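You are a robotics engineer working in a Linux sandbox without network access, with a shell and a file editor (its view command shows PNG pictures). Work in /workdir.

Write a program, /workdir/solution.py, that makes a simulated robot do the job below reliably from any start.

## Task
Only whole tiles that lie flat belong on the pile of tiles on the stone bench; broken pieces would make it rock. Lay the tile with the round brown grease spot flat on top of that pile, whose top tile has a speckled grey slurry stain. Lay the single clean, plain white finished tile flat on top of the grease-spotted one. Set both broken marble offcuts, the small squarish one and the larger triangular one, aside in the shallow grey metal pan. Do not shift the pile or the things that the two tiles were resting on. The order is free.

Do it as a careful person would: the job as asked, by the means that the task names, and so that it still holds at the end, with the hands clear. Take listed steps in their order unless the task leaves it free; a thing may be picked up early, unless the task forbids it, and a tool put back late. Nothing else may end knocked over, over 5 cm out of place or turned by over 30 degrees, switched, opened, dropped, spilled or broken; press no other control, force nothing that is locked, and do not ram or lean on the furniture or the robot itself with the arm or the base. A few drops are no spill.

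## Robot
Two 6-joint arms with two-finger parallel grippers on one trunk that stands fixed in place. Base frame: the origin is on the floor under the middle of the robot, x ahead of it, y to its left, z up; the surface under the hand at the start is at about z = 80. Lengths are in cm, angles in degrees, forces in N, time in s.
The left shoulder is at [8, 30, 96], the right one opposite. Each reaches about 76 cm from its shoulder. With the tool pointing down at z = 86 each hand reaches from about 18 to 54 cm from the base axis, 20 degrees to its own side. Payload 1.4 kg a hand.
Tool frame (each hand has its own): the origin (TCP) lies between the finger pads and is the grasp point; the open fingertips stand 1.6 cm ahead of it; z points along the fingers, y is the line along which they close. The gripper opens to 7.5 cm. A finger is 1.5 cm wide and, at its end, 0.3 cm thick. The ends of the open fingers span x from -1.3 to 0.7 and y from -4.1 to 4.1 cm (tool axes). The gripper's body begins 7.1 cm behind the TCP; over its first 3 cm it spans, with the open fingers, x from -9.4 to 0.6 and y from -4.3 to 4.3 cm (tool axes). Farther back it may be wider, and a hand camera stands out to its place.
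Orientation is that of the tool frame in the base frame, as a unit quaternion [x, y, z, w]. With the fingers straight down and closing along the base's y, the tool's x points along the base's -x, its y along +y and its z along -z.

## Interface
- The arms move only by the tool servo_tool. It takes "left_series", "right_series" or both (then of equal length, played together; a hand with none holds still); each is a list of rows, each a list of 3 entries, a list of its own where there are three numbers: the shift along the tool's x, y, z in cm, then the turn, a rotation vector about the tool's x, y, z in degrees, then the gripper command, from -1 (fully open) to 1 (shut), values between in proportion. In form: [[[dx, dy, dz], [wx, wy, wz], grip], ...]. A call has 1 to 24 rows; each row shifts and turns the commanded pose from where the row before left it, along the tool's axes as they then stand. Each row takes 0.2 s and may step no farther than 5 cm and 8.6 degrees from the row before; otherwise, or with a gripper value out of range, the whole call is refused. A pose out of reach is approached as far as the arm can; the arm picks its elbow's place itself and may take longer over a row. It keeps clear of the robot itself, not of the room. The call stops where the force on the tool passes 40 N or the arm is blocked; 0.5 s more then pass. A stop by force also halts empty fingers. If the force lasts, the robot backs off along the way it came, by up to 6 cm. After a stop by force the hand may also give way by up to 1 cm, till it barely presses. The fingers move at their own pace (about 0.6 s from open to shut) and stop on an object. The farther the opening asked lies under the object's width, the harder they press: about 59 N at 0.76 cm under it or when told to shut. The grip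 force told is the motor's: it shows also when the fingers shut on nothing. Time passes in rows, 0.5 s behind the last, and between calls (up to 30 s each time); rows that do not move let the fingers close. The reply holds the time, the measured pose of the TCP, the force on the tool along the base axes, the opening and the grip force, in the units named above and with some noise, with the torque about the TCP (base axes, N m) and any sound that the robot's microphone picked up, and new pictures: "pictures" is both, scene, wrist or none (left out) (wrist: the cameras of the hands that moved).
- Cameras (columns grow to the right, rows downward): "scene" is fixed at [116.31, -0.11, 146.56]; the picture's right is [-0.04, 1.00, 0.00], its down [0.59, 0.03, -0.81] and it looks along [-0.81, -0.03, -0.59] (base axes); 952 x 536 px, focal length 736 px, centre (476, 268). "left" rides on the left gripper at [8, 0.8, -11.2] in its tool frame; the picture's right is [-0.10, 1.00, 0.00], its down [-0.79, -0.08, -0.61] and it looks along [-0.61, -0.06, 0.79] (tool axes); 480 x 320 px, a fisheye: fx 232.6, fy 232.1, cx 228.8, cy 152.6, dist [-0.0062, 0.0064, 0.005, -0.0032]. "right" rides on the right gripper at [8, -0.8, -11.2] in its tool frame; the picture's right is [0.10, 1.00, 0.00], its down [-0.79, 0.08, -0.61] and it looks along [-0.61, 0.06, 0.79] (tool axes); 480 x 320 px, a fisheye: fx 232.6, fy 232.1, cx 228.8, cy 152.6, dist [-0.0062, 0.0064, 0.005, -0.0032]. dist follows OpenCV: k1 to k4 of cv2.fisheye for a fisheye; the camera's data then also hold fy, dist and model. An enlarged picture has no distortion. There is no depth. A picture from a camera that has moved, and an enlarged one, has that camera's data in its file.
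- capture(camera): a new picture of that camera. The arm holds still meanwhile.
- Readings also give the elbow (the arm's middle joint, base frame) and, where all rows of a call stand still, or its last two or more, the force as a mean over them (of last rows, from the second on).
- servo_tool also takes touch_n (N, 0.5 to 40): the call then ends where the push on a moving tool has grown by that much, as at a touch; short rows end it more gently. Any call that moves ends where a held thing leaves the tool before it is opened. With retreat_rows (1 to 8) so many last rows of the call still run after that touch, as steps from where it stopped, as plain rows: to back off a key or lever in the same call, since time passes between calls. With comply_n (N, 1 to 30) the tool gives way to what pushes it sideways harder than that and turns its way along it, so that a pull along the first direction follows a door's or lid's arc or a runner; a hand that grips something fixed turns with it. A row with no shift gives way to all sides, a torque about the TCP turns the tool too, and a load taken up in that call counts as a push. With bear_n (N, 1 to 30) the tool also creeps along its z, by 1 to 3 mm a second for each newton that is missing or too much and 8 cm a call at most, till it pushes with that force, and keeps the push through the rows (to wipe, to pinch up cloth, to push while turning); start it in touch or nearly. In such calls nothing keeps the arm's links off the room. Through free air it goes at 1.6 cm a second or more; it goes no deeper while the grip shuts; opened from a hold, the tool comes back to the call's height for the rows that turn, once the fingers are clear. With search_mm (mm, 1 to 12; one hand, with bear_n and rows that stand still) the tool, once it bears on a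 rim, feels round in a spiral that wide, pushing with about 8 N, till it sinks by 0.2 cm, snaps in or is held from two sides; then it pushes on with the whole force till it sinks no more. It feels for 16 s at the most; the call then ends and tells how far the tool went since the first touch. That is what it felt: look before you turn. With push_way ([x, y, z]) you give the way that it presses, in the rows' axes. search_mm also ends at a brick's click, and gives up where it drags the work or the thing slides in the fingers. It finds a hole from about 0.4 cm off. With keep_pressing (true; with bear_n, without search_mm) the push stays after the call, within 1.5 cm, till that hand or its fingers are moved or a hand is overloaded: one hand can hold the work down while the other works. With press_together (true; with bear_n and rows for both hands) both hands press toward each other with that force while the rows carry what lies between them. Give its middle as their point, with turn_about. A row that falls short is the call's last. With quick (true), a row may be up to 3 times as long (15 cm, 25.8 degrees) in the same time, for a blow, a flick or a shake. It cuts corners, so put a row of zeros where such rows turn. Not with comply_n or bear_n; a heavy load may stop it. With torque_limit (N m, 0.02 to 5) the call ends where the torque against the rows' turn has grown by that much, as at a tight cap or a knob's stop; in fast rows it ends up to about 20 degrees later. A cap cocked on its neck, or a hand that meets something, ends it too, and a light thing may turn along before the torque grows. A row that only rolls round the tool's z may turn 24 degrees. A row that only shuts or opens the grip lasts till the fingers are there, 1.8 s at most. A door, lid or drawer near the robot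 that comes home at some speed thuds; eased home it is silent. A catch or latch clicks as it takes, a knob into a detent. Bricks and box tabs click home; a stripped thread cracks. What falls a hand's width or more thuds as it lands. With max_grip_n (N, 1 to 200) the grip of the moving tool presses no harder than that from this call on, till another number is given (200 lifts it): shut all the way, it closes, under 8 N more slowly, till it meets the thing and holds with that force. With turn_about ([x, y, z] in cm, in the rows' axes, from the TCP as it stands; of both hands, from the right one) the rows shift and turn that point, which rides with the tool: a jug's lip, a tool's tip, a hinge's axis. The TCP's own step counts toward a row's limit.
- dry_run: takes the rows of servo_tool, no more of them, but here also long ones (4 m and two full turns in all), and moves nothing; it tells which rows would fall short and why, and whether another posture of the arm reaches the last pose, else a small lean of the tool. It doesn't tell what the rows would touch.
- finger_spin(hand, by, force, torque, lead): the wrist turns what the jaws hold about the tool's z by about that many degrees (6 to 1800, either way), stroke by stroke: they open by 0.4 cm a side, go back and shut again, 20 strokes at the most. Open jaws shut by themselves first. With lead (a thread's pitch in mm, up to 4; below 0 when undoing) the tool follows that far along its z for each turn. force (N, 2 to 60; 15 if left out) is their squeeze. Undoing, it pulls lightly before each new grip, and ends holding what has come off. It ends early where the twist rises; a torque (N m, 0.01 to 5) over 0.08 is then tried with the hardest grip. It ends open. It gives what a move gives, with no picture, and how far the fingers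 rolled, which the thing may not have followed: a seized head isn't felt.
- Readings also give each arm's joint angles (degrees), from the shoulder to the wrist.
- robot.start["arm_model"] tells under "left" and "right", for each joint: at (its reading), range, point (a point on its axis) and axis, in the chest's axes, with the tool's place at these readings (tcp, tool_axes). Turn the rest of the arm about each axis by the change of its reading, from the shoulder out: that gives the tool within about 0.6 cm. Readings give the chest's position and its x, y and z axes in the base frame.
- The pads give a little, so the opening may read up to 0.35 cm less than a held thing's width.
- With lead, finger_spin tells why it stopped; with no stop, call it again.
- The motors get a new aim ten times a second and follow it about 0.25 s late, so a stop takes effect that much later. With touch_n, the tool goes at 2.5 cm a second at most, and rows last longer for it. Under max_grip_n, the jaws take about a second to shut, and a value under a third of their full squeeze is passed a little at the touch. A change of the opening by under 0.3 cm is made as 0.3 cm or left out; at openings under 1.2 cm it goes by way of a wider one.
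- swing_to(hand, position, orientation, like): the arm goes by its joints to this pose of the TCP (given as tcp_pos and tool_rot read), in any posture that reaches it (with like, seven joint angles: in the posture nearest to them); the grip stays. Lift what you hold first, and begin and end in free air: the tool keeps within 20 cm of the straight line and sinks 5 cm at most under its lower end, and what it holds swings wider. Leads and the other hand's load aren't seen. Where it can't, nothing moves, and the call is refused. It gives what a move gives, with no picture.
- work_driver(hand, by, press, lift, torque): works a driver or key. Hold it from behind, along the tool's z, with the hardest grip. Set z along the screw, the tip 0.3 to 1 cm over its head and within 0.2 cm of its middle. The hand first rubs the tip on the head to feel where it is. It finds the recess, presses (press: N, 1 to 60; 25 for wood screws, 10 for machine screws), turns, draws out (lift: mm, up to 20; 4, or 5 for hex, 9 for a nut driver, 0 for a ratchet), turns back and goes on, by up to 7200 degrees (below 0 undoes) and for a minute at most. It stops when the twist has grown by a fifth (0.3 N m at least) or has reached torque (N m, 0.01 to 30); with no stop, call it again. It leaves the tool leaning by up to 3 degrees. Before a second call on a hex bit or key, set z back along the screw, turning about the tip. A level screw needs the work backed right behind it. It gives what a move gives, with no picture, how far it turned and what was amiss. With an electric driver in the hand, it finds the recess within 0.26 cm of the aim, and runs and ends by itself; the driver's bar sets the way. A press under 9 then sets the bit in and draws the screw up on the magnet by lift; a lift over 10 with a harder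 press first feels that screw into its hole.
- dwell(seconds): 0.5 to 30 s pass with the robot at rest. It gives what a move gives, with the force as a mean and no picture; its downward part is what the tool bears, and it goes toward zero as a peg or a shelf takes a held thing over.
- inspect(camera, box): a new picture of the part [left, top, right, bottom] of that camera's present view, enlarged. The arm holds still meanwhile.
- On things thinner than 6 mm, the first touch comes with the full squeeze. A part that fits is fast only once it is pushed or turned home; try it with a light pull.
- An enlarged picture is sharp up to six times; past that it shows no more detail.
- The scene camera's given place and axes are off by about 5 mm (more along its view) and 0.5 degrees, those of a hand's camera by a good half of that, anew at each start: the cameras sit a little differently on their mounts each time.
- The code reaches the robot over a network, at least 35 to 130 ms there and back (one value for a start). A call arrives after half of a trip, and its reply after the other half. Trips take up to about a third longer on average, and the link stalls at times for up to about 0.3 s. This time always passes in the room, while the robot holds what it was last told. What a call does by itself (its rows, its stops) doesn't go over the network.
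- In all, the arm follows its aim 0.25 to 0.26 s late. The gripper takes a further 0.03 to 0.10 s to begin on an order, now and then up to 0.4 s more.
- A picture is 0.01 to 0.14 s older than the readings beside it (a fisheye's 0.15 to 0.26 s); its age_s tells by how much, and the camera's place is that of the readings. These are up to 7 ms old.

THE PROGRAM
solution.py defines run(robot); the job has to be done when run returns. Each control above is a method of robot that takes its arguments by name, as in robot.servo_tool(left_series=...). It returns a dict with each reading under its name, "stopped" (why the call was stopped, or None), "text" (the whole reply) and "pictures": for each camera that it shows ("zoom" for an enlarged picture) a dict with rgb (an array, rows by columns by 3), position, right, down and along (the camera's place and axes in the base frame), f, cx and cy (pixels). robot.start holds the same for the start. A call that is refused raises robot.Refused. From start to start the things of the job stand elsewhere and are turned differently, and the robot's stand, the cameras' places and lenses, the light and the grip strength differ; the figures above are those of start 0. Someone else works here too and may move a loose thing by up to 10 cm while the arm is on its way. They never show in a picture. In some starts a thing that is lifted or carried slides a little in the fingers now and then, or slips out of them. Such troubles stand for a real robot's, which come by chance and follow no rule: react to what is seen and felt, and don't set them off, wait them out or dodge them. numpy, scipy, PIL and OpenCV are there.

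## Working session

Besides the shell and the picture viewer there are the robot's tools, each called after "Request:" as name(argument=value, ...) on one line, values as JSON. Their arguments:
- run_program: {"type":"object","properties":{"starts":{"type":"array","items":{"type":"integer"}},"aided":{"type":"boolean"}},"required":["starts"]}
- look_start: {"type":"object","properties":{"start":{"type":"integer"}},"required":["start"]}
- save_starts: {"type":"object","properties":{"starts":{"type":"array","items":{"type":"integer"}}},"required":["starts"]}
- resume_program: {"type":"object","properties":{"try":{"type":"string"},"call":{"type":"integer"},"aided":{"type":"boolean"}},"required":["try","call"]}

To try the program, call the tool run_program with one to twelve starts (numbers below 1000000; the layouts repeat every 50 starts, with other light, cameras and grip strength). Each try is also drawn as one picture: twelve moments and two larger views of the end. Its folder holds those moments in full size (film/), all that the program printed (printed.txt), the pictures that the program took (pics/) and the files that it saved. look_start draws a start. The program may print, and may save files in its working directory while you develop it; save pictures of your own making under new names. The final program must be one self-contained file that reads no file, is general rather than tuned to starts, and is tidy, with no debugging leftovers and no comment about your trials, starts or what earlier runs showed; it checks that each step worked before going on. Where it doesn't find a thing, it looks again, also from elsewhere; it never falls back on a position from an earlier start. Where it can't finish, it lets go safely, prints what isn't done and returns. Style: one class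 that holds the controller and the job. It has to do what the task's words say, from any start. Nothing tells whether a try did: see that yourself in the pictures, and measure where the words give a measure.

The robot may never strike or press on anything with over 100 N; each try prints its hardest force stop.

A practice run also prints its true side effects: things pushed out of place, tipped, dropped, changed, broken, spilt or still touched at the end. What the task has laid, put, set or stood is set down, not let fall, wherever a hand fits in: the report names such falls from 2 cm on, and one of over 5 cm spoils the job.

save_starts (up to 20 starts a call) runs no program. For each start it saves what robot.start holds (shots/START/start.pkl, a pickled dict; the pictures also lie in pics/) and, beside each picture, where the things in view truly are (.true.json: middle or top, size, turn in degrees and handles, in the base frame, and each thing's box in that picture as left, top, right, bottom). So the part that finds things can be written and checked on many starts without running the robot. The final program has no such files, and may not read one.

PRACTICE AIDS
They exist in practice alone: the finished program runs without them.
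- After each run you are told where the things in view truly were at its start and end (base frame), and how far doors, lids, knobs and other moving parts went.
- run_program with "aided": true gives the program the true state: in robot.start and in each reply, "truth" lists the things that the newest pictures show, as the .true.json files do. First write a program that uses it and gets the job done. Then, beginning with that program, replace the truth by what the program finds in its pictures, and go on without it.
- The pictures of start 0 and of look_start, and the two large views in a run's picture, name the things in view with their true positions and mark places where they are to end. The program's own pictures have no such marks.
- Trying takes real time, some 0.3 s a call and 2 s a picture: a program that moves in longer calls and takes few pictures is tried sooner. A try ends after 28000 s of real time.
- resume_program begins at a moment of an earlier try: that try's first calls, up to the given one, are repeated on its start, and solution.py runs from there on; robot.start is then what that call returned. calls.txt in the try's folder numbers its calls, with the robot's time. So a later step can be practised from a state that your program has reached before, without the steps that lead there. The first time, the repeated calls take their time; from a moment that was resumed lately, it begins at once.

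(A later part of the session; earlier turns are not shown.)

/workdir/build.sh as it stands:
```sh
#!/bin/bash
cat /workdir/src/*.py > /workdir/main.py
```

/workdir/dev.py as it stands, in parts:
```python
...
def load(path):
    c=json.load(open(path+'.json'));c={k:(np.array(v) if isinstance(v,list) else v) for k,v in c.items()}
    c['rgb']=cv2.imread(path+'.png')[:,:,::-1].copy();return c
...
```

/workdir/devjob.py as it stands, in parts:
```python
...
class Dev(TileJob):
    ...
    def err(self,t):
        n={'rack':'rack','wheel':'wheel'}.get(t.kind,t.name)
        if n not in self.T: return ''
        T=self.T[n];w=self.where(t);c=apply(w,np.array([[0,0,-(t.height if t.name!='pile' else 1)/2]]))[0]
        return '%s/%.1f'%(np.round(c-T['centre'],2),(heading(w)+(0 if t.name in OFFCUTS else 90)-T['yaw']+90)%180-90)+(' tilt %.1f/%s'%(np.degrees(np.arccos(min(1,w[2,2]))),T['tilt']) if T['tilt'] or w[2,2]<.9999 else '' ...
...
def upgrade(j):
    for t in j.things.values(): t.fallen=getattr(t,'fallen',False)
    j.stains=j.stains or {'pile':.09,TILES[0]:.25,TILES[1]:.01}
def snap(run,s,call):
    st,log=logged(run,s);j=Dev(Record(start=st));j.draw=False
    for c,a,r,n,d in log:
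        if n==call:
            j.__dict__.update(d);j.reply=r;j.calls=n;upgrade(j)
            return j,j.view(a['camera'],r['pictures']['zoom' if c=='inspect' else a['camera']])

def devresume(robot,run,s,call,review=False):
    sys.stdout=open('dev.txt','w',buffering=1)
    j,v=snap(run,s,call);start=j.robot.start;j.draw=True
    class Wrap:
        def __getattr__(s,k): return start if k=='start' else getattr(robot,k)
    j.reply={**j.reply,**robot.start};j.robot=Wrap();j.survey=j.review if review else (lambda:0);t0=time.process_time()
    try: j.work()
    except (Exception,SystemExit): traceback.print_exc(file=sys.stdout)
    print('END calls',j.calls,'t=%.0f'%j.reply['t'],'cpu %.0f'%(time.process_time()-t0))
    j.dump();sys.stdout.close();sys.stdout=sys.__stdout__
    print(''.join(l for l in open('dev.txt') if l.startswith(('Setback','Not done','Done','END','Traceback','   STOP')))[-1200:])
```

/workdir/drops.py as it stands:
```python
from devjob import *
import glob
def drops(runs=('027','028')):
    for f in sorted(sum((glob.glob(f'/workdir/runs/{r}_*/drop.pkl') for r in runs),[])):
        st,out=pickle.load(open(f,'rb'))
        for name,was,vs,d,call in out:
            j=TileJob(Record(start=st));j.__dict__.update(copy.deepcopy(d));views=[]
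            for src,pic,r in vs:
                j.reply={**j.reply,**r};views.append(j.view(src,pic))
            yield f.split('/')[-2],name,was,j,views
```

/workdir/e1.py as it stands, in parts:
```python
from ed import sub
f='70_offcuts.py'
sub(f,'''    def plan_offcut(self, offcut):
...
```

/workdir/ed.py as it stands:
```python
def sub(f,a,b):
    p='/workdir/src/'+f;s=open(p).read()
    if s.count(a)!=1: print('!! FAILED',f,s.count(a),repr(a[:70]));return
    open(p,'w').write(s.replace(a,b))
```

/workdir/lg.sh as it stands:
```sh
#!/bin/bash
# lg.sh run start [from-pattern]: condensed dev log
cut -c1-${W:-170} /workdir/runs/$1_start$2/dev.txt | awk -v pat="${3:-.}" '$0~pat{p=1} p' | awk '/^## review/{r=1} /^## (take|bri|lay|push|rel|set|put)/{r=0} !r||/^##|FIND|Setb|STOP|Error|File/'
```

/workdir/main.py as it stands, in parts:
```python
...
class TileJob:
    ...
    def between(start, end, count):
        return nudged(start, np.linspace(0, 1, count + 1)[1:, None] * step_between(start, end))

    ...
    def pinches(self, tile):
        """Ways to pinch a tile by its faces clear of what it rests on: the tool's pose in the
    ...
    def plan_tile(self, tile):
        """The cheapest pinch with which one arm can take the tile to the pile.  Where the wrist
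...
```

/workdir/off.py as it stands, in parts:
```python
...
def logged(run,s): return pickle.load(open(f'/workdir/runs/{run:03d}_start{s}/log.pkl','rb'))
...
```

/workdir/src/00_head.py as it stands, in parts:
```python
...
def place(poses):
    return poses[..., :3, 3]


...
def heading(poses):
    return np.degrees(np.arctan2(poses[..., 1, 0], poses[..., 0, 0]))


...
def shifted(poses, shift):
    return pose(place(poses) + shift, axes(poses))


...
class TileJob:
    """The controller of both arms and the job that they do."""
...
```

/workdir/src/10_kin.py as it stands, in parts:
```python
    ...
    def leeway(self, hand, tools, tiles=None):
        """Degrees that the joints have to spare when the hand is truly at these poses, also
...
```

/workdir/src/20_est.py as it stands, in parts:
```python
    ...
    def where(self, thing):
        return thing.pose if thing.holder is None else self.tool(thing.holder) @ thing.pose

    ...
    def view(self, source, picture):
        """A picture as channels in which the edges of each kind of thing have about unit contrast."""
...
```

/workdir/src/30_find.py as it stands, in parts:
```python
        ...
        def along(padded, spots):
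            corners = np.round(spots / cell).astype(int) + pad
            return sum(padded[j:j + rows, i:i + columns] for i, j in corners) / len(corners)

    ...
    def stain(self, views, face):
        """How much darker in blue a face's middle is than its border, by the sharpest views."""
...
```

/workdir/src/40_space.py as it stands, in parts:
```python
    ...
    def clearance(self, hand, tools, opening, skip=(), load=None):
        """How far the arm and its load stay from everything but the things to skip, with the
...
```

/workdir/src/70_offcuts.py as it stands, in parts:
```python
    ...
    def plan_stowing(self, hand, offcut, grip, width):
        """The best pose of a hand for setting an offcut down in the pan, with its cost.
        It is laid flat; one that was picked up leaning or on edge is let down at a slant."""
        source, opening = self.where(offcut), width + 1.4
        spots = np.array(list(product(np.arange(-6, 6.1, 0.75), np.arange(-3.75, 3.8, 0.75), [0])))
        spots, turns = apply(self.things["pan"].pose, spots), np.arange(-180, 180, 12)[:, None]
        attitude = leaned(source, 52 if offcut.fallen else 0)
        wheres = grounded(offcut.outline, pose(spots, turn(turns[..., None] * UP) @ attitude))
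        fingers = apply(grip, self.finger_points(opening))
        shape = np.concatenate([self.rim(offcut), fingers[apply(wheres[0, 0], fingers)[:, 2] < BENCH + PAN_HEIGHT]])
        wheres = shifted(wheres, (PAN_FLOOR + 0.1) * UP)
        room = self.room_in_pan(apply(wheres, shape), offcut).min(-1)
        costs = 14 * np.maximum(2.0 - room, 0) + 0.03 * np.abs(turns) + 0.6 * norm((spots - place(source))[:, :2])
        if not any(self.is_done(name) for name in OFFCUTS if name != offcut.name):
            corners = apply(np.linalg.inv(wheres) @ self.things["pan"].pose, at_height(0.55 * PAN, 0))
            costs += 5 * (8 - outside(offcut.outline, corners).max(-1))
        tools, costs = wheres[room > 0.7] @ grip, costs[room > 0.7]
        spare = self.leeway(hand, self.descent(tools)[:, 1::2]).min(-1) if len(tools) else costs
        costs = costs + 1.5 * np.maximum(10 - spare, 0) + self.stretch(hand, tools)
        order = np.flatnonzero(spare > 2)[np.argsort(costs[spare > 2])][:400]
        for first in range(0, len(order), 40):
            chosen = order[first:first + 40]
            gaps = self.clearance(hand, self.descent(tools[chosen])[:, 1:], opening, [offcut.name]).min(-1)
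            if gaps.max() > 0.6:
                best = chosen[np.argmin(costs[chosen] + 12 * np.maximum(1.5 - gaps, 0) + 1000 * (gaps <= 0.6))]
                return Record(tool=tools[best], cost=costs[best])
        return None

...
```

```bash
cd /workdir && python - <<'EOF'
from ed import sub
sub('70_offcuts.py','''        source, opening = self.where(offcut), width + 1.4
''','''        source, opening, margin = self.where(offcut), width + 1.4, 0.35 if offcut.holder else 0.7
''')
sub('70_offcuts.py','''wheres[room > 0.7] @ grip, costs[room > 0.7]''','''wheres[room > margin] @ grip, costs[room > margin]''')
sub('70_offcuts.py','''            if gaps.max() > 0.6:
                best = chosen[np.argmin(costs[chosen] + 12 * np.maximum(1.5 - gaps, 0) + 1000 * (gaps <= 0.6))]
''','''            if gaps.max() > 0.85 * margin:
                best = chosen[np.argmin(costs[chosen] + 12 * np.maximum(1.5 - gaps, 0) + 1000 * (gaps < 0.85 * margin))]
''')
EOF
./build.sh; cp -r src src_bak6; ls runs | tr '\n' ' '; cat > r7.py <<'EOF'
from drops import *
import glob
for f in sorted(glob.glob('runs/02[78]_*/drop.pkl')):
    st,out=pickle.load(open(f,'rb'))
    for name,was,vs,d,call in out:
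        T=d['T'][name];print(f.split('/')[1],name[:4],call,'was',place(was),T['centre'],T['yaw'],T['tilt'],'pile',d['T']['pile']['centre'])
EOF
timeout 100 python r7.py; ls runs/019_start61 runs/023_start26
```

```text
003_start0 004_start0 004_start50 005_start0 005_start3 005_start5 006_start0 007_start0 007_start3 008_start10 008_start12 008_start14 008_start19 008_start2 008_start25 008_start28 008_start39 008_start5 008_start7 008_start8 008_start9 009_start0 009_start2 010_start0 010_start14 010_start19 010_start25 010_start3 010_start6 011_start1 012_start1 012_start16 012_start18 012_start19 012_start4 012_start5 014_start10 014_start12 014_start18 014_start39 014_start56 014_start61 014_start63 014_start64 014_start66 014_start7 015_start18 016_start18 017_start18 018_start18 019_start10 019_start12 019_start25 019_start39 019_start56 019_start61 019_start63 019_start64 019_start66 019_start7 020_start61 021_start11 021_start13 021_start15 021_start17 021_start20 021_start21 021_start22 021_start23 021_start24 021_start26 021_start27 021_start29 022_start11 023_start13 023_start15 023_start17 023_start20 023_start21 023_start22 023_start23 023_start24 023_start26 023_start27 023_start29 024_start26 025_start26 026_start26 027_start0 028_start1 028_start16 028_start22 028_start3 028_start30 028_start33 028_start4 028_start6 029_start31 030_start102 030_start105 030_start107 030_start108 030_start32 030_start33 030_start34 030_start35 030_start36 030_start37 030_start38 030_start39 031_start32 032_start107 033_start107 034_start107 035_start107 027_start0 grea 90 was [57.9  -8.85 94.23] [56.6, -8.4, 84.3] 91.0 40 pile [59.0, 5.0, 90.5]
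027_start0 fini 143 was [55.82 12.43 96.91] [47.3, 17.4, 81.5] -92.0 173 pile [59.0, 5.0, 90.5]
028_start1 grea 89 was [61.92  1.95 94.07] [61.2, 1.3, 85.7] 89.0 67 pile [64.0, 10.1, 90.5]
028_start1 fini 140 was [61.38 21.54 95.9 ] [56.2, 25.6, 85.7] -97.0 115 pile [64.0, 10.1, 90.5]
028_start16 grea 88 was [ 62.48 -13.48  94.12] [61.1, -13.4, 84.3] 90.0 41 pile [64.0, 0.0, 90.5]
028_start16 fini 140 was [60.78 13.68 96.26] [65.9, 12.0, 85.3] 0.0 41 pile [64.0, 0.0, 90.5]
028_start22 grea 88 was [61.5  -4.75 94.19] [62.1, -4.0, 85.5] 90.0 61 pile [64.0, 5.4, 90.5]
028_start22 fini 138 was [61.39 19.22 95.24] [58.7, 15.8, 84.4] -90.0 138 pile [64.1, 5.1, 90.5]
028_start3 grea 91 was [52.53 -7.59 93.99] [50.7, -7.8, 84.7] 109.0 33 pile [54.0, 5.0, 90.5]
028_start3 fini 147 was [51.3  19.47 96.85] [58.3, 18.8, 85.2] 22.0 140 pile [54.0, 4.3, 90.5]
028_start30 grea 90 was [62.72 -6.43 93.75] [60.7, -4.9, 85.0] 90.0 51 pile [64.1, 5.4, 90.5]
028_start30 fini 139 was [61.63 19.07 94.3 ] [47.9, 18.2, 80.5] 31.0 0 pile [64.1, 5.4, 90.5]
028_start33 grea 86 was [62.14 -4.4  94.54] [61.6, -2.3, 84.8] 104.0 33 pile [64.0, 10.0, 90.5]
028_start33 fini 138 was [60.71 19.74 95.96] [53.8, 22.8, 80.5] -96.0 180 pile [64.0, 10.0, 90.5]
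028_start4 grea 94 was [52.75 -2.77 93.49] [52.3, -2.4, 84.7] 105.0 33 pile [54.0, 10.0, 90.5]
028_start4 fini 146 was [51.76 25.09 95.64] [55.7, 26.1, 87.0] 33.0 66 pile [54.0, 10.0, 90.5]
028_start6 grea 92 was [ 57.81 -12.76  93.41] [56.6, -12.5, 84.7] 105.0 32 pile [59.0, 0.0, 90.5]
028_start6 fini 146 was [56.43 14.03 96.06] [60.8, 15.0, 86.7] 32.0 59 pile [59.0, 0.0, 90.5]
runs/019_start61:
calls.txt
dev.txt
film.png
o0029_left.jpg
o0029_right.jpg
o0029_scene.jpg
o0032_scene.jpg
o0033_scene.jpg
o0034_scene.jpg
o0037_right.jpg
o0040_right.jpg
o0046_left.jpg
o0049_left.jpg
o0052_left.jpg
o0055_left.jpg
o0058_right.jpg
o0061_right.jpg
o0064_right.jpg
o0065_scene.jpg
o0068_left.jpg
o0071_left.jpg
o0075_left.jpg
o0079_left.jpg
o0088_left.jpg
o0091_left.jpg
o0105_left.jpg
o0110_right.jpg
o0113_right.jpg
o0117_right.jpg
o0127_scene.jpg
o0128_right.jpg
o0131_scene.jpg
o0132_right.jpg
o0137_scene.jpg
o0138_right.jpg
o0154_scene.jpg
o0157_right.jpg
o0159_right.jpg
o0167_scene.jpg
o0170_right.jpg
o0174_right.jpg
o0178_right.jpg
o0188_scene.jpg
o0189_right.jpg
o0197_left.jpg
o0200_left.jpg
o0203_left.jpg
o0206_left.jpg
o0209_right.jpg
o0212_right.jpg
o0215_right.jpg
o0216_scene.jpg
o0219_right.jpg
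o0222_right.jpg
o0225_right.jpg
o0228_right.jpg
o0230_right.jpg
o0250_right.jpg
o0253_right.jpg
o0256_right.jpg
o0258_right.jpg
o0267_right.jpg
o0270_right.jpg
o0285_right.jpg
o0291_left.jpg
o0294_left.jpg
o0297_left.jpg
o0300_left.jpg
o0303_right.jpg
o0306_right.jpg
o0309_right.jpg
o0310_scene.jpg
o0314_left.jpg
o0317_left.jpg
o0320_left.jpg
o0323_left.jpg
o0326_right.jpg
o0329_right.jpg
o0332_right.jpg
o0335_right.jpg
o0336_scene.jpg
o0340_left.jpg
o0343_left.jpg
o0346_left.jpg
o0349_left.jpg
o0352_right.jpg
o0355_right.jpg
o0358_right.jpg
o0361_right.jpg
o0362_scene.jpg
o0366_left.jpg
o0369_left.jpg
o0372_left.jpg
o0375_left.jpg
o0378_right.jpg
o0381_right.jpg
o0384_right.jpg
o0387_right.jpg
o0388_scene.jpg
o0392_left.jpg
o0395_left.jpg
o0398_left.jpg
o0401_left.jpg
o0404_right.jpg
o0407_right.jpg
o0410_right.jpg
o0413_right.jpg
o0414_scene.jpg
o0418_left.jpg
o0421_left.jpg
o0424_left.jpg
o0427_left.jpg
o0430_right.jpg
o0433_right.jpg
o0436_right.jpg
o0439_right.jpg
o0440_scene.jpg
o0444_left.jpg
o0447_left.jpg
o0450_left.jpg
o0453_left.jpg
o0456_right.jpg
o0459_right.jpg
o0462_right.jpg
o0465_right.jpg
o0466_scene.jpg
o0470_left.jpg
o0473_left.jpg
o0476_left.jpg
o0479_left.jpg
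o0482_right.jpg
o0485_right.jpg
o0488_right.jpg
o0491_right.jpg
o0492_scene.jpg
o0496_left.jpg
o0499_left.jpg
o0502_left.jpg
o0505_left.jpg
o0508_right.jpg
o0511_right.jpg
o0514_right.jpg
o0515_scene.jpg
o0519_left.jpg
o0522_left.jpg
o0525_left.jpg
o0528_right.jpg
o0531_right.jpg
o0534_right.jpg
o0537_right.jpg
o0538_scene.jpg
o0542_left.jpg
o0545_left.jpg
o0548_left.jpg
o0551_left.jpg
o0554_right.jpg
o0557_right.jpg
o0560_right.jpg
o0561_scene.jpg
o0565_left.jpg
o0568_left.jpg
o0571_left.jpg
o0574_left.jpg
o0577_right.jpg
o0580_right.jpg
o0583_right.jpg
o0584_scene.jpg
o0588_left.jpg
o0591_left.jpg
o0594_left.jpg
o0597_left.jpg
o0600_right.jpg
o0603_right.jpg
o0606_right.jpg
o0609_right.jpg
o0610_scene.jpg
o0614_left.jpg
o0617_left.jpg
o0620_left.jpg
o0623_left.jpg
o0626_right.jpg
o0629_right.jpg
o0632_right.jpg
o0635_right.jpg
o0636_scene.jpg
o0640_left.jpg
o0643_left.jpg
o0646_left.jpg
o0649_left.jpg
o0652_right.jpg
o0655_right.jpg
o0658_right.jpg
o0661_right.jpg
o0662_scene.jpg
o0666_left.jpg
o0669_left.jpg
o0672_left.jpg
o0675_left.jpg
o0678_right.jpg
o0681_right.jpg
o0684_right.jpg
o0685_scene.jpg
o0689_left.jpg
o0692_left.jpg
o0695_left.jpg
o0698_left.jpg
o0701_right.jpg
o0704_right.jpg
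o0707_right.jpg
o0710_right.jpg
o0711_scene.jpg
o0715_left.jpg
o0718_left.jpg
o0721_left.jpg
o0724_left.jpg
o0727_right.jpg
o0730_right.jpg
o0733_right.jpg
o0736_right.jpg
o0737_scene.jpg
o0741_left.jpg
o0744_left.jpg
o0747_left.jpg
o0750_left.jpg
o0753_right.jpg
o0756_right.jpg
o0759_right.jpg
o0762_right.jpg
o0763_scene.jpg
printed.txt
soft.pkl
solution.py

runs/023_start26:
calls.txt
dev.txt
film.png
o0029_left.jpg
o0029_right.jpg
o0029_scene.jpg
o0032_scene.jpg
o0033_scene.jpg
o0034_scene.jpg
o0037_right.jpg
o0040_right.jpg
o0044_right.jpg
o0049_right.jpg
o0060_right.jpg
o0063_right.jpg
o0078_right.jpg
o0083_left.jpg
o0085_left.jpg
o0087_left.jpg
o0091_left.jpg
o0101_left.jpg
o0104_left.jpg
o0119_left.jpg
o0124_right.jpg
o0128_right.jpg
o0134_right.jpg
o0144_scene.jpg
o0145_right.jpg
o0148_scene.jpg
o0149_right.jpg
o0154_scene.jpg
o0155_right.jpg
o0174_scene.jpg
o0177_right.jpg
o0181_right.jpg
o0189_scene.jpg
o0195_left.jpg
o0198_left.jpg
o0201_left.jpg
o0204_left.jpg
o0207_right.jpg
o0210_right.jpg
o0213_right.jpg
o0214_scene.jpg
o0215_scene.jpg
o0219_right.jpg
o0223_right.jpg
o0229_right.jpg
o0237_scene.jpg
o0238_right.jpg
o0246_left.jpg
o0249_left.jpg
o0252_left.jpg
o0255_left.jpg
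o0258_right.jpg
o0261_right.jpg
o0264_right.jpg
o0267_right.jpg
o0268_scene.jpg
o0272_left.jpg
o0275_left.jpg
o0278_left.jpg
o0281_left.jpg
o0284_right.jpg
o0287_right.jpg
o0290_right.jpg
o0293_right.jpg
o0294_scene.jpg
o0298_left.jpg
o0301_left.jpg
o0304_left.jpg
o0307_left.jpg
o0310_right.jpg
o0313_right.jpg
o0316_right.jpg
o0319_right.jpg
o0320_scene.jpg
o0324_left.jpg
o0327_left.jpg
o0330_left.jpg
o0333_left.jpg
o0336_right.jpg
o0339_right.jpg
o0342_right.jpg
o0345_right.jpg
o0346_scene.jpg
o0350_left.jpg
o0353_left.jpg
o0356_left.jpg
o0359_left.jpg
o0362_right.jpg
o0365_right.jpg
o0368_right.jpg
o0371_right.jpg
o0372_scene.jpg
o0376_left.jpg
o0379_left.jpg
o0382_left.jpg
o0385_left.jpg
o0388_right.jpg
o0391_right.jpg
o0394_right.jpg
o0397_right.jpg
o0398_scene.jpg
o0402_left.jpg
o0405_left.jpg
o0408_left.jpg
o0411_left.jpg
o0414_right.jpg
o0417_right.jpg
o0420_right.jpg
o0423_right.jpg
o0424_scene.jpg
o0428_left.jpg
o0431_left.jpg
o0434_left.jpg
o0437_left.jpg
o0440_right.jpg
o0443_right.jpg
o0446_right.jpg
o0449_right.jpg
o0450_scene.jpg
printed.txt
soft.pkl
solution.py
```

```bash
cd /workdir && python - <<'EOF'
s=open('devjob.py').read()
s=s.replace("def devresume(robot,run,s,call,review=False):","def devresume(robot,run,s,call,review=False,drop=False):")
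s=s.replace("start=j.robot.start;j.draw=True\n","start=j.robot.start;j.draw=True\n    if drop: j.last_places={o[0]:o[1] for o in pickle.load(open(f'/workdir/runs/{run:03d}_start{s}/drop.pkl','rb'))[1]}\n")
open('devjob.py','w').write(s)
EOF
cat > rs.sh <<'EOF'
#!/bin/bash
cat > /workdir/solution.py <<E
import sys;sys.path.insert(0,'/workdir')
from devjob import *
def run(robot): devresume(robot,$1)
E
EOF
chmod +x rs.sh; ./rs.sh "27,0,90,True,True"; sed -n 88,92p runs/027_start0/calls.txt
```

```text
88 126.0 s servo_tool
89 126.1 s capture
90 126.1 s capture
91 138.0 s servo_tool
92 138.7 s servo_tool
```

Request:
resume_program(try="runs/027_start0", call=90, aided=true)

```text
start 0: the program ran to its end; ended at 546 s after 351 calls; force stops 0; side effects: none; picture: runs/036_start0/film.png
truly, at the start (base frame, cm): grease-spotted tile middle [58.5, -15.2, 87.5], turned 90.0 degrees; slurry-stained tile middle [59.0, 5.0, 90.5], turned 90.0 degrees; finished tile middle [56.4, 27.5, 93.0], turned 90.0 degrees; marble offcut middle [47.3, 15.8, 80.5], turned 153.0 degrees; settling pan middle [42.0, -9.0, 81.1], turned 180.0 degrees; marble offcut middle [49.1, -35.7, 80.5], turned 98.0 degrees; drying rack middle [59.0, -20.0, 83.5], turned 90.0 degrees; spare polishing wheel middle [56.5, 27.9, 86.2], turned 90.0 degrees; batch card middle [68.0, -53.0, 80.1], turned -90.0 degrees; raw tile middle [59.0, 5.0, 88.5], turned 90.0 degrees; raw tile middle [59.0, 5.0, 89.5], turned 90.0 degrees; raw tile middle [59.0, 5.0, 87.5], turned 90.0 degrees; raw tile middle [59.0, 5.0, 84.5], turned 90.0 degrees; raw tile middle [59.0, 5.0, 83.5], turned 90.0 degrees; raw tile middle [59.0, 5.0, 82.5], turned 90.0 degrees; raw tile middle [59.0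, 5.0, 81.5], turned 90.0 degrees
truly, at the end (base frame, cm): grease-spotted tile middle [56.6, -8.4, 84.3], turned 91.0 degrees; slurry-stained tile middle [59.0, 5.0, 90.5], turned 90.0 degrees; finished tile middle [56.4, 27.5, 93.0], turned 90.0 degrees; marble offcut middle [39.8, -6.5, 80.9], turned -162.0 degrees; settling pan middle [42.0, -9.0, 81.1], turned 180.0 degrees; marble offcut middle [41.8, -13.3, 80.9], turned -125.0 degrees; spare polishing wheel middle [56.5, 27.9, 86.2], turned 90.0 degrees; drying rack middle [59.0, -20.3, 83.5], turned 91.0 degrees; batch card middle [68.0, -53.0, 80.1], turned -90.0 degrees
truly, parts that move: bench scale tare button slides from 0 (shut) to 2 (open) mm: -0 at the start, -0 to -0 on the way, -0 at the end; green belt button slides from 0 (shut) to 5 (open) mm: -0 at the start, -0 to -0 on the way, -0 at the end
Setback: the triangular offcut is not where it was
Setback: no way to pinch the grease-spotted tile
Setback: no way to pinch the grease-spotted tile
Setback: no way to pinch the grease-spotted tile
Setback: no way to pinch the grease-spotted tile
Setback: no way to pinch the grease-spotted tile
Setback: no way to pinch the grease-spotted tile
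Setback: no way to pinch the grease-spotted tile
Setback: no way to pinch the grease-spotted tile
Not done: grease-spotted tile, finished tile
END calls 441 t=546 cpu 99
```

```bash
cd /workdir && grep "FIND.*\(slab\|grease\)" runs/036_start0/dev.txt | head; grep "grea" runs/036_start0/dev.txt | tail -4 | cut -c1-150; cat > r8.py <<'EOF'
from devjob import *
run,s=int(sys.argv[1]),int(sys.argv[2]);log=logged(run,s)[1]
c=[l[3] for l in log][int(sys.argv[3])]
j,v=snap(run,s,c);name=TILES[int(sys.argv[4])];t=j.things[name];print(c,t.fallen,j.err(t),'\n',t.pose)
for k,x in j.things.items(): print(k,place(x.pose),heading(x.pose).round(),j.err(x))
o=j.pinches(t);print(len(o),'pinches')
cnt=Counter()
f0=TileJob.is_clear
def f(self,plan,tile):
    st=[(self.along(plan.path), plan.opening), (self.along(plan.lay[1:]), 4.0),(self.between(plan.path[2], shifted(plan.path[2], 5 * UP), 3), SLAB)]
    r=[(round(self.leeway(plan.hand,p).min(),1),round(self.clearance(plan.hand,p,op,[tile.name]).min(),1)) for p,op in st]
    cnt['n']+=1
    if cnt['n']<25: print(plan.hand,round(plan.cost),place(plan.grip),plan.path[2][:3,2],plan.path[2][:3,0],np.array(r).ravel())
    return f0(self,plan,tile)
TileJob.is_clear=f
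try: p=j.plan_tile(t);print('PLAN')
except Setback as e: print(e,cnt)
EOF
timeout 200 python r8.py 36 0 -1 0
```

```text
FIND grease-spotted tile 115 9 True [ 1.1  12.31  7.13]/-1.0 tilt 0.0/40
 obs 436 r d0.2 fini 0.88 [-0.32  0.15 -0.06]/-0.1 | pile 0.92 [-0.23  0.03 -0.17]/-0.0 | grea 0.93 [ 2.17 13.43  6.03]/-1.1 tilt 0.1/40
 obs 439 r d0.1 grea 0.92 [ 2.16 13.43  6.03]/-1.1 tilt 0.1/40
 obs 440 s  fini 1.00 [-0.33  0.14 -0.06]/-0.1 | pile 1.00 [-0.23  0.03 -0.17]/-0.0 | grea 1.00 [ 2.17 13.43  6.03]/-1.1 tilt 0.1/40
Not done: grease-spotted tile, finished tile
440 False [ 2.17 13.43  6.03]/-1.1 tilt 0.1/40 
 [[ 1.    0.   -0.   58.77]
 [-0.    1.   -0.    5.03]
 [ 0.    0.    1.   90.83]
 [ 0.    0.    0.    1.  ]]
grease-spotted tile support [ 58.92 -20.55  86.88] 1.0 [-0.08 -0.25 -0.07]/-0.4
finished tile support [56.21 28.   92.53] 0.0 [-0.29  0.1   0.06]/0.1
finished tile [56.07 27.65 93.44] -0.0 [-0.33  0.15 -0.06]/-0.1
pile [58.77  5.03 90.83] -0.0 [-0.23  0.03 -0.17]/-0.0
pan [41.25 -8.75 82.2 ] 90.0 [-0.75  0.25  0.  ]/0.0
small offcut [39.38 -6.45 81.34] -162.0 [-0.42  0.05 -0.06]/0.2
grease-spotted tile [58.77  5.03 90.83] -0.0 [ 2.17 13.43  6.03]/-1.1 tilt 0.1/40
triangular offcut [ 40.95 -12.77  81.44] -125.0 [-0.85  0.53  0.04]/-0.3
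0 pinches
no way to pinch the grease-spotted tile Counter()
```

```bash
cd /workdir && python - <<'EOF'
s=open('devjob.py').read()
s=s.replace("j.__dict__.update(d);j.reply=r;j.calls=n;upgrade(j)","j.__dict__.update(d);j.reply=r;j.calls=n;j.stains=d.get('stains') or old_stains(st,log);upgrade(j)")
s=s.replace("def snap(run,s,call):","""def old_stains(st,log):
    j=TileJob(Record(start=st));k=next(i for i,l in enumerate(log) if 'pile' in l[4]['things']);j.__dict__.update(copy.deepcopy(log[k][4]));upgrade(j);views=[]
    for c,a,r,n,d in log[:k]:
        j.reply={**j.reply,**r};views.append(j.view(a['camera'],r['pictures']['zoom' if c=='inspect' else a['camera']]))
    return {n:j.stain(views,j.things[n]) for n in('pile',*TILES)}
def snap(run,s,call):""")
open('devjob.py','w').write(s)
from devjob import *
print(snap(27,0,90)[0].stains)
EOF
```

```text
{'pile': np.float64(0.252066239075041), 'grease-spotted tile': np.float64(0.4514126409696519), 'finished tile': np.float64(0.0601294091447567)}
```

Request:
resume_program(try="runs/027_start0", call=90, aided=true)

```text
start 0: the program ran to its end; ended at 479 s after 309 calls; force stops 0; side effects: none; picture: runs/037_start0/film.png
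truly, at the start (base frame, cm): grease-spotted tile middle [58.5, -15.2, 87.5], turned 90.0 degrees; slurry-stained tile middle [59.0, 5.0, 90.5], turned 90.0 degrees; finished tile middle [56.4, 27.5, 93.0], turned 90.0 degrees; marble offcut middle [47.3, 15.8, 80.5], turned 153.0 degrees; settling pan middle [42.0, -9.0, 81.1], turned 180.0 degrees; marble offcut middle [49.1, -35.7, 80.5], turned 98.0 degrees; drying rack middle [59.0, -20.0, 83.5], turned 90.0 degrees; spare polishing wheel middle [56.5, 27.9, 86.2], turned 90.0 degrees; batch card middle [68.0, -53.0, 80.1], turned -90.0 degrees; raw tile middle [59.0, 5.0, 88.5], turned 90.0 degrees; raw tile middle [59.0, 5.0, 89.5], turned 90.0 degrees; raw tile middle [59.0, 5.0, 87.5], turned 90.0 degrees; raw tile middle [59.0, 5.0, 84.5], turned 90.0 degrees; raw tile middle [59.0, 5.0, 83.5], turned 90.0 degrees; raw tile middle [59.0, 5.0, 82.5], turned 90.0 degrees; raw tile middle [59.0, 5.0, 81.5], turned 90.0 degrees
truly, at the end (base frame, cm): grease-spotted tile middle [58.6, 5.2, 91.4], turned 91.0 degrees; slurry-stained tile middle [59.2, 5.0, 90.4], turned 90.0 degrees; finished tile middle [58.1, 5.3, 92.4], turned 91.0 degrees; marble offcut middle [39.5, -5.8, 80.9], turned -173.0 degrees; settling pan middle [42.0, -9.0, 81.1], turned -180.0 degrees; marble offcut middle [42.1, -10.4, 80.9], turned 84.0 degrees; spare polishing wheel middle [56.5, 27.9, 86.3], turned 90.0 degrees; drying rack middle [59.0, -20.3, 83.5], turned 91.0 degrees
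truly, parts that move: bench scale tare button slides from 0 (shut) to 2 (open) mm: -0 at the start, -0 to -0 on the way, -0 at the end
Setback: the triangular offcut is not where it was
Done.
END calls 399 t=479 cpu 54
```

View /workdir/runs/037_start0/film.png

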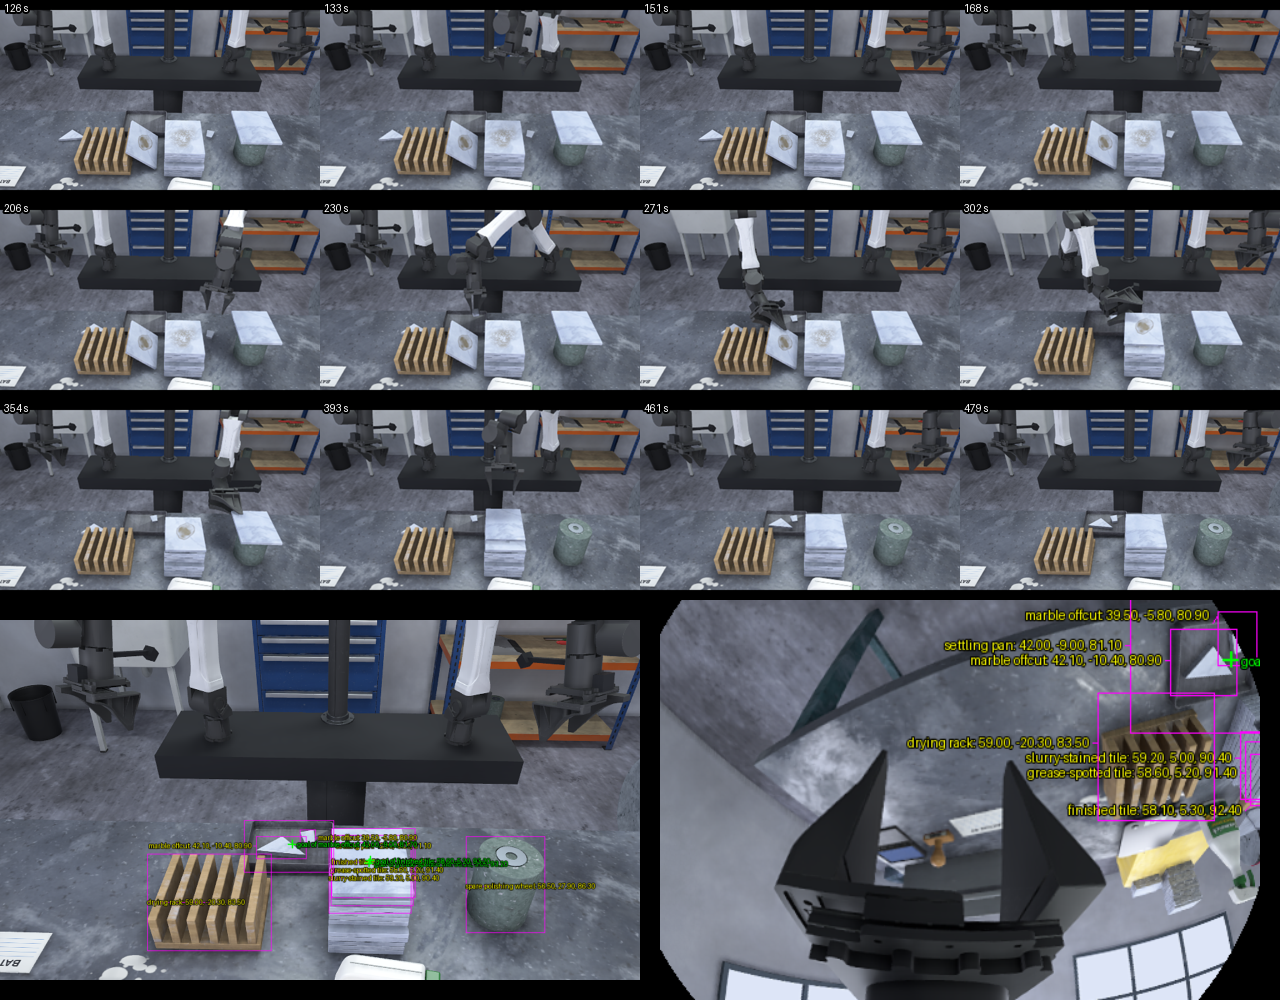

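```bash
cd /workdir && W=150 ./lg.sh 037 0 '## take_tile' | grep -v "^ obs.*\(rack\|wheel\|tria\|smal\)" | head -36; ./rs.sh "28,4,146,True,True"
```

```text
## take_tile 192 t=244 ['grease-spotted tile']
 reach left call 194 [ 30.  44. 102.] miss [-0.07 -0.01 -0.13 -0.21  0.54  0.04] F [-3.5, -1.4, -2.1] w 3.97
 reach right call 196 [ 45.93 -11.8   94.93] miss [-0.21  0.03 -0.27  0.21  0.13 -0.03] F [4.4, 0.0, -0.7] w 4.67
 obs 197 r d0.2 fini 0.83 [-0.25  0.2   0.02]/-0.1 | pile 0.91 [-0.13  0.08 -0.08]/0.0 | grea 0.80 [-0.25 -0.01 -0.12]/-0.5 tilt 40.3/40
 reach right call 199 [ 45.88 -11.7   86.99] miss [-0.04 -0.03 -0.03 -0.13  0.16  0.1 ] F [0.1, 1.0, 1.8] w 4.67
 obs 200 r d0.0 fini 0.90 [-0.25  0.23  0.04]/-0.1 | grea 0.62 [-0.29  0.06 -0.08]/-0.5 tilt 40.4/40
 reach right call 201 [ 46.98 -10.94  86.34] miss [-0.17 -0.01  0.06 -0.22 -0.14 -0.12] F [-2.6, -1.1, 2.1] w 4.67
 reach right call 202 [ 48.15 -10.2   85.73] miss [ 0.11  0.06  0.1   0.14 -0.22  0.03] F [-3.5, -0.9, 2.3] w 4.67
 reach right call 204 [49.31 -9.46 85.12] miss [ 0.03 -0.07 -0.05 -0.29 -0.03 -0.06] F [2.8, 1.8, -3.5] w 4.67
 obs 205 r d0.1 fini 0.71 [-0.25  0.23  0.04]/-0.1 | grea 0.55 [-0.29  0.07 -0.08]/-0.5 tilt 40.3/40
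 grip right call 210 1.1 -> 1.09 0.0 moved [-0.01  0.02  0.13  0.25 -0.19  0.3 ] F [3.1, 1.3, -2.4]
 grip right call 211 0.0 -> 0.99 58.7 moved [-0.   -0.02 -0.02  0.07  0.14 -0.05] F [2.2, 0.6, -0.1]
 bear right call 212 1.0 moved [ 0.19 -0.02  0.25  0.15 -0.47 -0.28] F [-2.3, 1.9, -3.8] 59.6
## lay_tile 212 t=275 ['grease-spotted tile']
 reach right call 214 [49.63 -9.49 90.26] miss [ 0.19 -0.02  0.19 -0.05 -0.1  -0.18] F [4.2, 1.7, -7.3] w 0.99
 obs 215 s  grea 0.97 [ 0.28  0.04 -0.07]/-0.3 tilt 41.3/40
 obs 216 r d0.2 fini 1.00 [-0.25  0.22  0.03]/-0.1
 obs 216 r d0.0 grea 0.81 [ 0.08  0.02 -0.33]/-0.3 tilt 41.1/40
 reach right call 219 [49.25  3.76 96.68] miss [-0.01  0.09 -0.51 -0.24  0.36  0.31] F [-6.1, -2.9, 0.2] w 0.99
 reach right call 221 [49.25  3.76 96.68] miss [ 0.06  0.04  0.18  0.53  0.15 -0.09] F [5.8, 3.1, -9.9] w 0.99
 obs 222 s  grea 0.97 [ 0.18  0.09 -0.03]/0.7 tilt 7.6/5
 obs 223 r d0.1 fini 0.67 [-0.25  0.21  0.04]/-0.1 | pile 0.77 [-0.13  0.1  -0.07]/0.0
 obs 223 r d0.0 grea 0.57 [ 0.04  0.08 -0.18]/0.6 tilt 7.6/5
 reach right call 227 [49.27  3.85 94.51] miss [ 0.03  0.01 -0.03  0.06 -0.05 -0.05] F [2.8, 2.3, -7.9] w 0.99
 obs 228 s  grea 1.00 [ 0.12  0.14 -0.19]/0.7 tilt 7.5/5
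 obs 229 r d0.0 fini 0.58 [-0.25  0.21  0.03]/-0.1 | pile 0.07 [-0.13  0.1  -0.07]/0.0
 obs 229 r d0.0 grea 0.64 [ 0.14  0.14 -0.16]/0.6 tilt 7.5/5
 reach right call 233 [49.26  3.8  93.2 ] miss [-0.06  0.13 -0.07  0.02 -0.01  0.04] F [-0.5, -1.1, -8.0] w 0.99
## release_tile 233 t=294 ['grease-spotted tile', np.float64(91.92690645208468), np.float64(7.5)]
 bear right call 234 0.0 moved [-0.05 -0.05 -0.27 -0.32  0.59  0.02] F [1.2, 0.9, -1.4] 59.8
 grip right call 235 1.6 -> 1.6 1.6 moved [-0.13 -0.07 -0.49 -0.69  0.79  0.11] F [1.4, 1.3, -2.7]
 reach right call 236 [49.2   3.93 93.14] miss [-0.16 -0.11 -0.71 -0.98  1.45  0.05] F [-0.2, 0.1, -2.6] w 1.6
 grip right call 237 2.6777318003286785 -> 2.72 0.4 moved [-0.01  0.02 -0.   -0.   -0.    0.  ] F [0.5, 0.2, -2.6]
 reach right call 238 [49.2   3.93 93.14] miss [-0.16 -0.1  -0.68 -0.55  0.69 -0.14] F [-2.7, -2.2, 0.3] w 2.72
 grip right call 239 4.481404746557166 -> 4.54 1.1 moved [ 0.2   0.12  0.85  1.12 -1.25  0.13] F [-0.6, -1.2, -1.2]
 reach right call 240 [49.2   3.93 93.14] miss [ 0.01  0.02  0.22  0.06 -0.49  0.02] F [3.0, 2.2, -5.5] w 4.54
```

Request:
resume_program(try="runs/028_start4", call=146, aided=true)

```text
start 4: the program ran to its end; ended at 636 s after 355 calls; force stops 0; side effects: none; picture: runs/038_start4/film.png
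truly, at the start (base frame, cm): grease-spotted tile middle [53.5, -10.2, 87.5], turned 90.0 degrees; slurry-stained tile middle [54.0, 10.0, 90.5], turned 90.0 degrees; finished tile middle [51.4, 32.5, 93.0], turned 90.0 degrees; marble offcut middle [34.8, 12.0, 80.5], turned -114.0 degrees; settling pan middle [36.4, -2.6, 81.1], turned -17.0 degrees; marble offcut middle [38.3, -22.3, 80.5], turned -1.0 degrees; spare polishing wheel middle [51.5, 32.9, 86.2], turned 90.0 degrees; drying rack middle [54.0, -15.0, 83.5], turned 90.0 degrees; batch card middle [63.0, -48.0, 80.1], turned -90.0 degrees; raw tile middle [54.0, 10.0, 88.5], turned 90.0 degrees; raw tile middle [54.0, 10.0, 89.5], turned 90.0 degrees; raw tile middle [54.0, 10.0, 87.5], turned 90.0 degrees; raw tile middle [54.0, 10.0, 84.5], turned 90.0 degrees; raw tile middle [54.0, 10.0, 83.5], turned 90.0 degrees; raw tile middle [54.0, 10.0, 82.5], turned 90.0 degrees; raw tile middle [54.0, 10.0, 81.5], turned 90.0 degrees
truly, at the end (base frame, cm): grease-spotted tile middle [53.9, 9.9, 91.4], turned 90.0 degrees; slurry-stained tile middle [54.2, 10.0, 90.4], turned 90.0 degrees; finished tile middle [53.2, 9.7, 92.4], turned 90.0 degrees; marble offcut middle [37.6, 1.8, 80.9], turned -116.0 degrees; settling pan middle [36.4, -2.6, 81.1], turned -17.0 degrees; marble offcut middle [34.1, -3.9, 80.9], turned 131.0 degrees; spare polishing wheel middle [51.5, 32.9, 86.3], turned 90.0 degrees; drying rack middle [54.0, -15.1, 83.5], turned 90.0 degrees; batch card middle [63.0, -48.0, 80.1], turned -90.0 degrees; raw tile middle [54.1, 10.0, 89.4], turned 90.0 degrees; raw tile middle [54.1, 10.0, 88.5], turned 90.0 degrees; raw tile middle [54.1, 10.0, 87.5], turned 90.0 degrees; rubber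 stamp middle [64.0, -59.0, 83.9], turned -90.0 degrees; raw tile middle [54.1, 10.0, 84.5], turned 90.0 degrees; raw tile middle [55.6, 10.0, 86.5], turned 90.0 degrees; raw tile middle [54.0, 10.0, 83.5], turned 90.0 degrees
Setback: no way to pinch the finished tile
Setback: no way to pinch the finished tile
Setback: no way to pinch the finished tile
Done.
END calls 501 t=636 cpu 81
```

```bash
cd /workdir && ./build.sh && awk 'length>120{print FILENAME":"FNR": "length": "$0}' src/*.py; python - <<'EOF'
import ast,re,collections
s=open('main.py').read();t=ast.parse(s)
words=collections.Counter(re.findall(r'\w+',s))
for n in ast.walk(t):
    if isinstance(n,ast.FunctionDef):
        if words[n.name]<2: print('unused',n.name)
        names=[x for x in ast.walk(n) if isinstance(x,ast.Name)]
        st={x.id for x in names if isinstance(x.ctx,ast.Store)}|{a.arg for a in n.args.args};ld={x.id for x in names if isinstance(x.ctx,ast.Load)}
        if st-ld-{'_','self'}: print('unused local',n.name,st-ld-{'_','self'})
for n in t.body:
    if isinstance(n,ast.Assign):
        for x in ast.walk(n.targets[0]):
            if isinstance(x,ast.Name) and words[x.id]<2: print('unused const',x.id)
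    if isinstance(n,(ast.Import,ast.ImportFrom)):
        for a in n.names:
            if words[a.asname or a.name]<2: print('unused import',a.name)
print('no docstring:',[n.name for n in ast.walk(t) if isinstance(n,ast.FunctionDef) and not ast.get_docstring(n) and len(n.body)>3])
EOF
```

```text
src/60_tiles.py:157: 122:         best = self.tip_costs(tile.holder, np.array([self.pinch_path(where @ grip) for where in wheres]), wheres).argmin()
unused __init__
no docstring: ['pose', '__init__', 'describe_arm', 'new_slot', 'add_thing', 'take_tile', 'lay_tile', 'release_tile', 'push_tile', 'stack_tile', 'rake_offcut', 'take_offcut', 'stowing_pose', 'stow_offcut']
```

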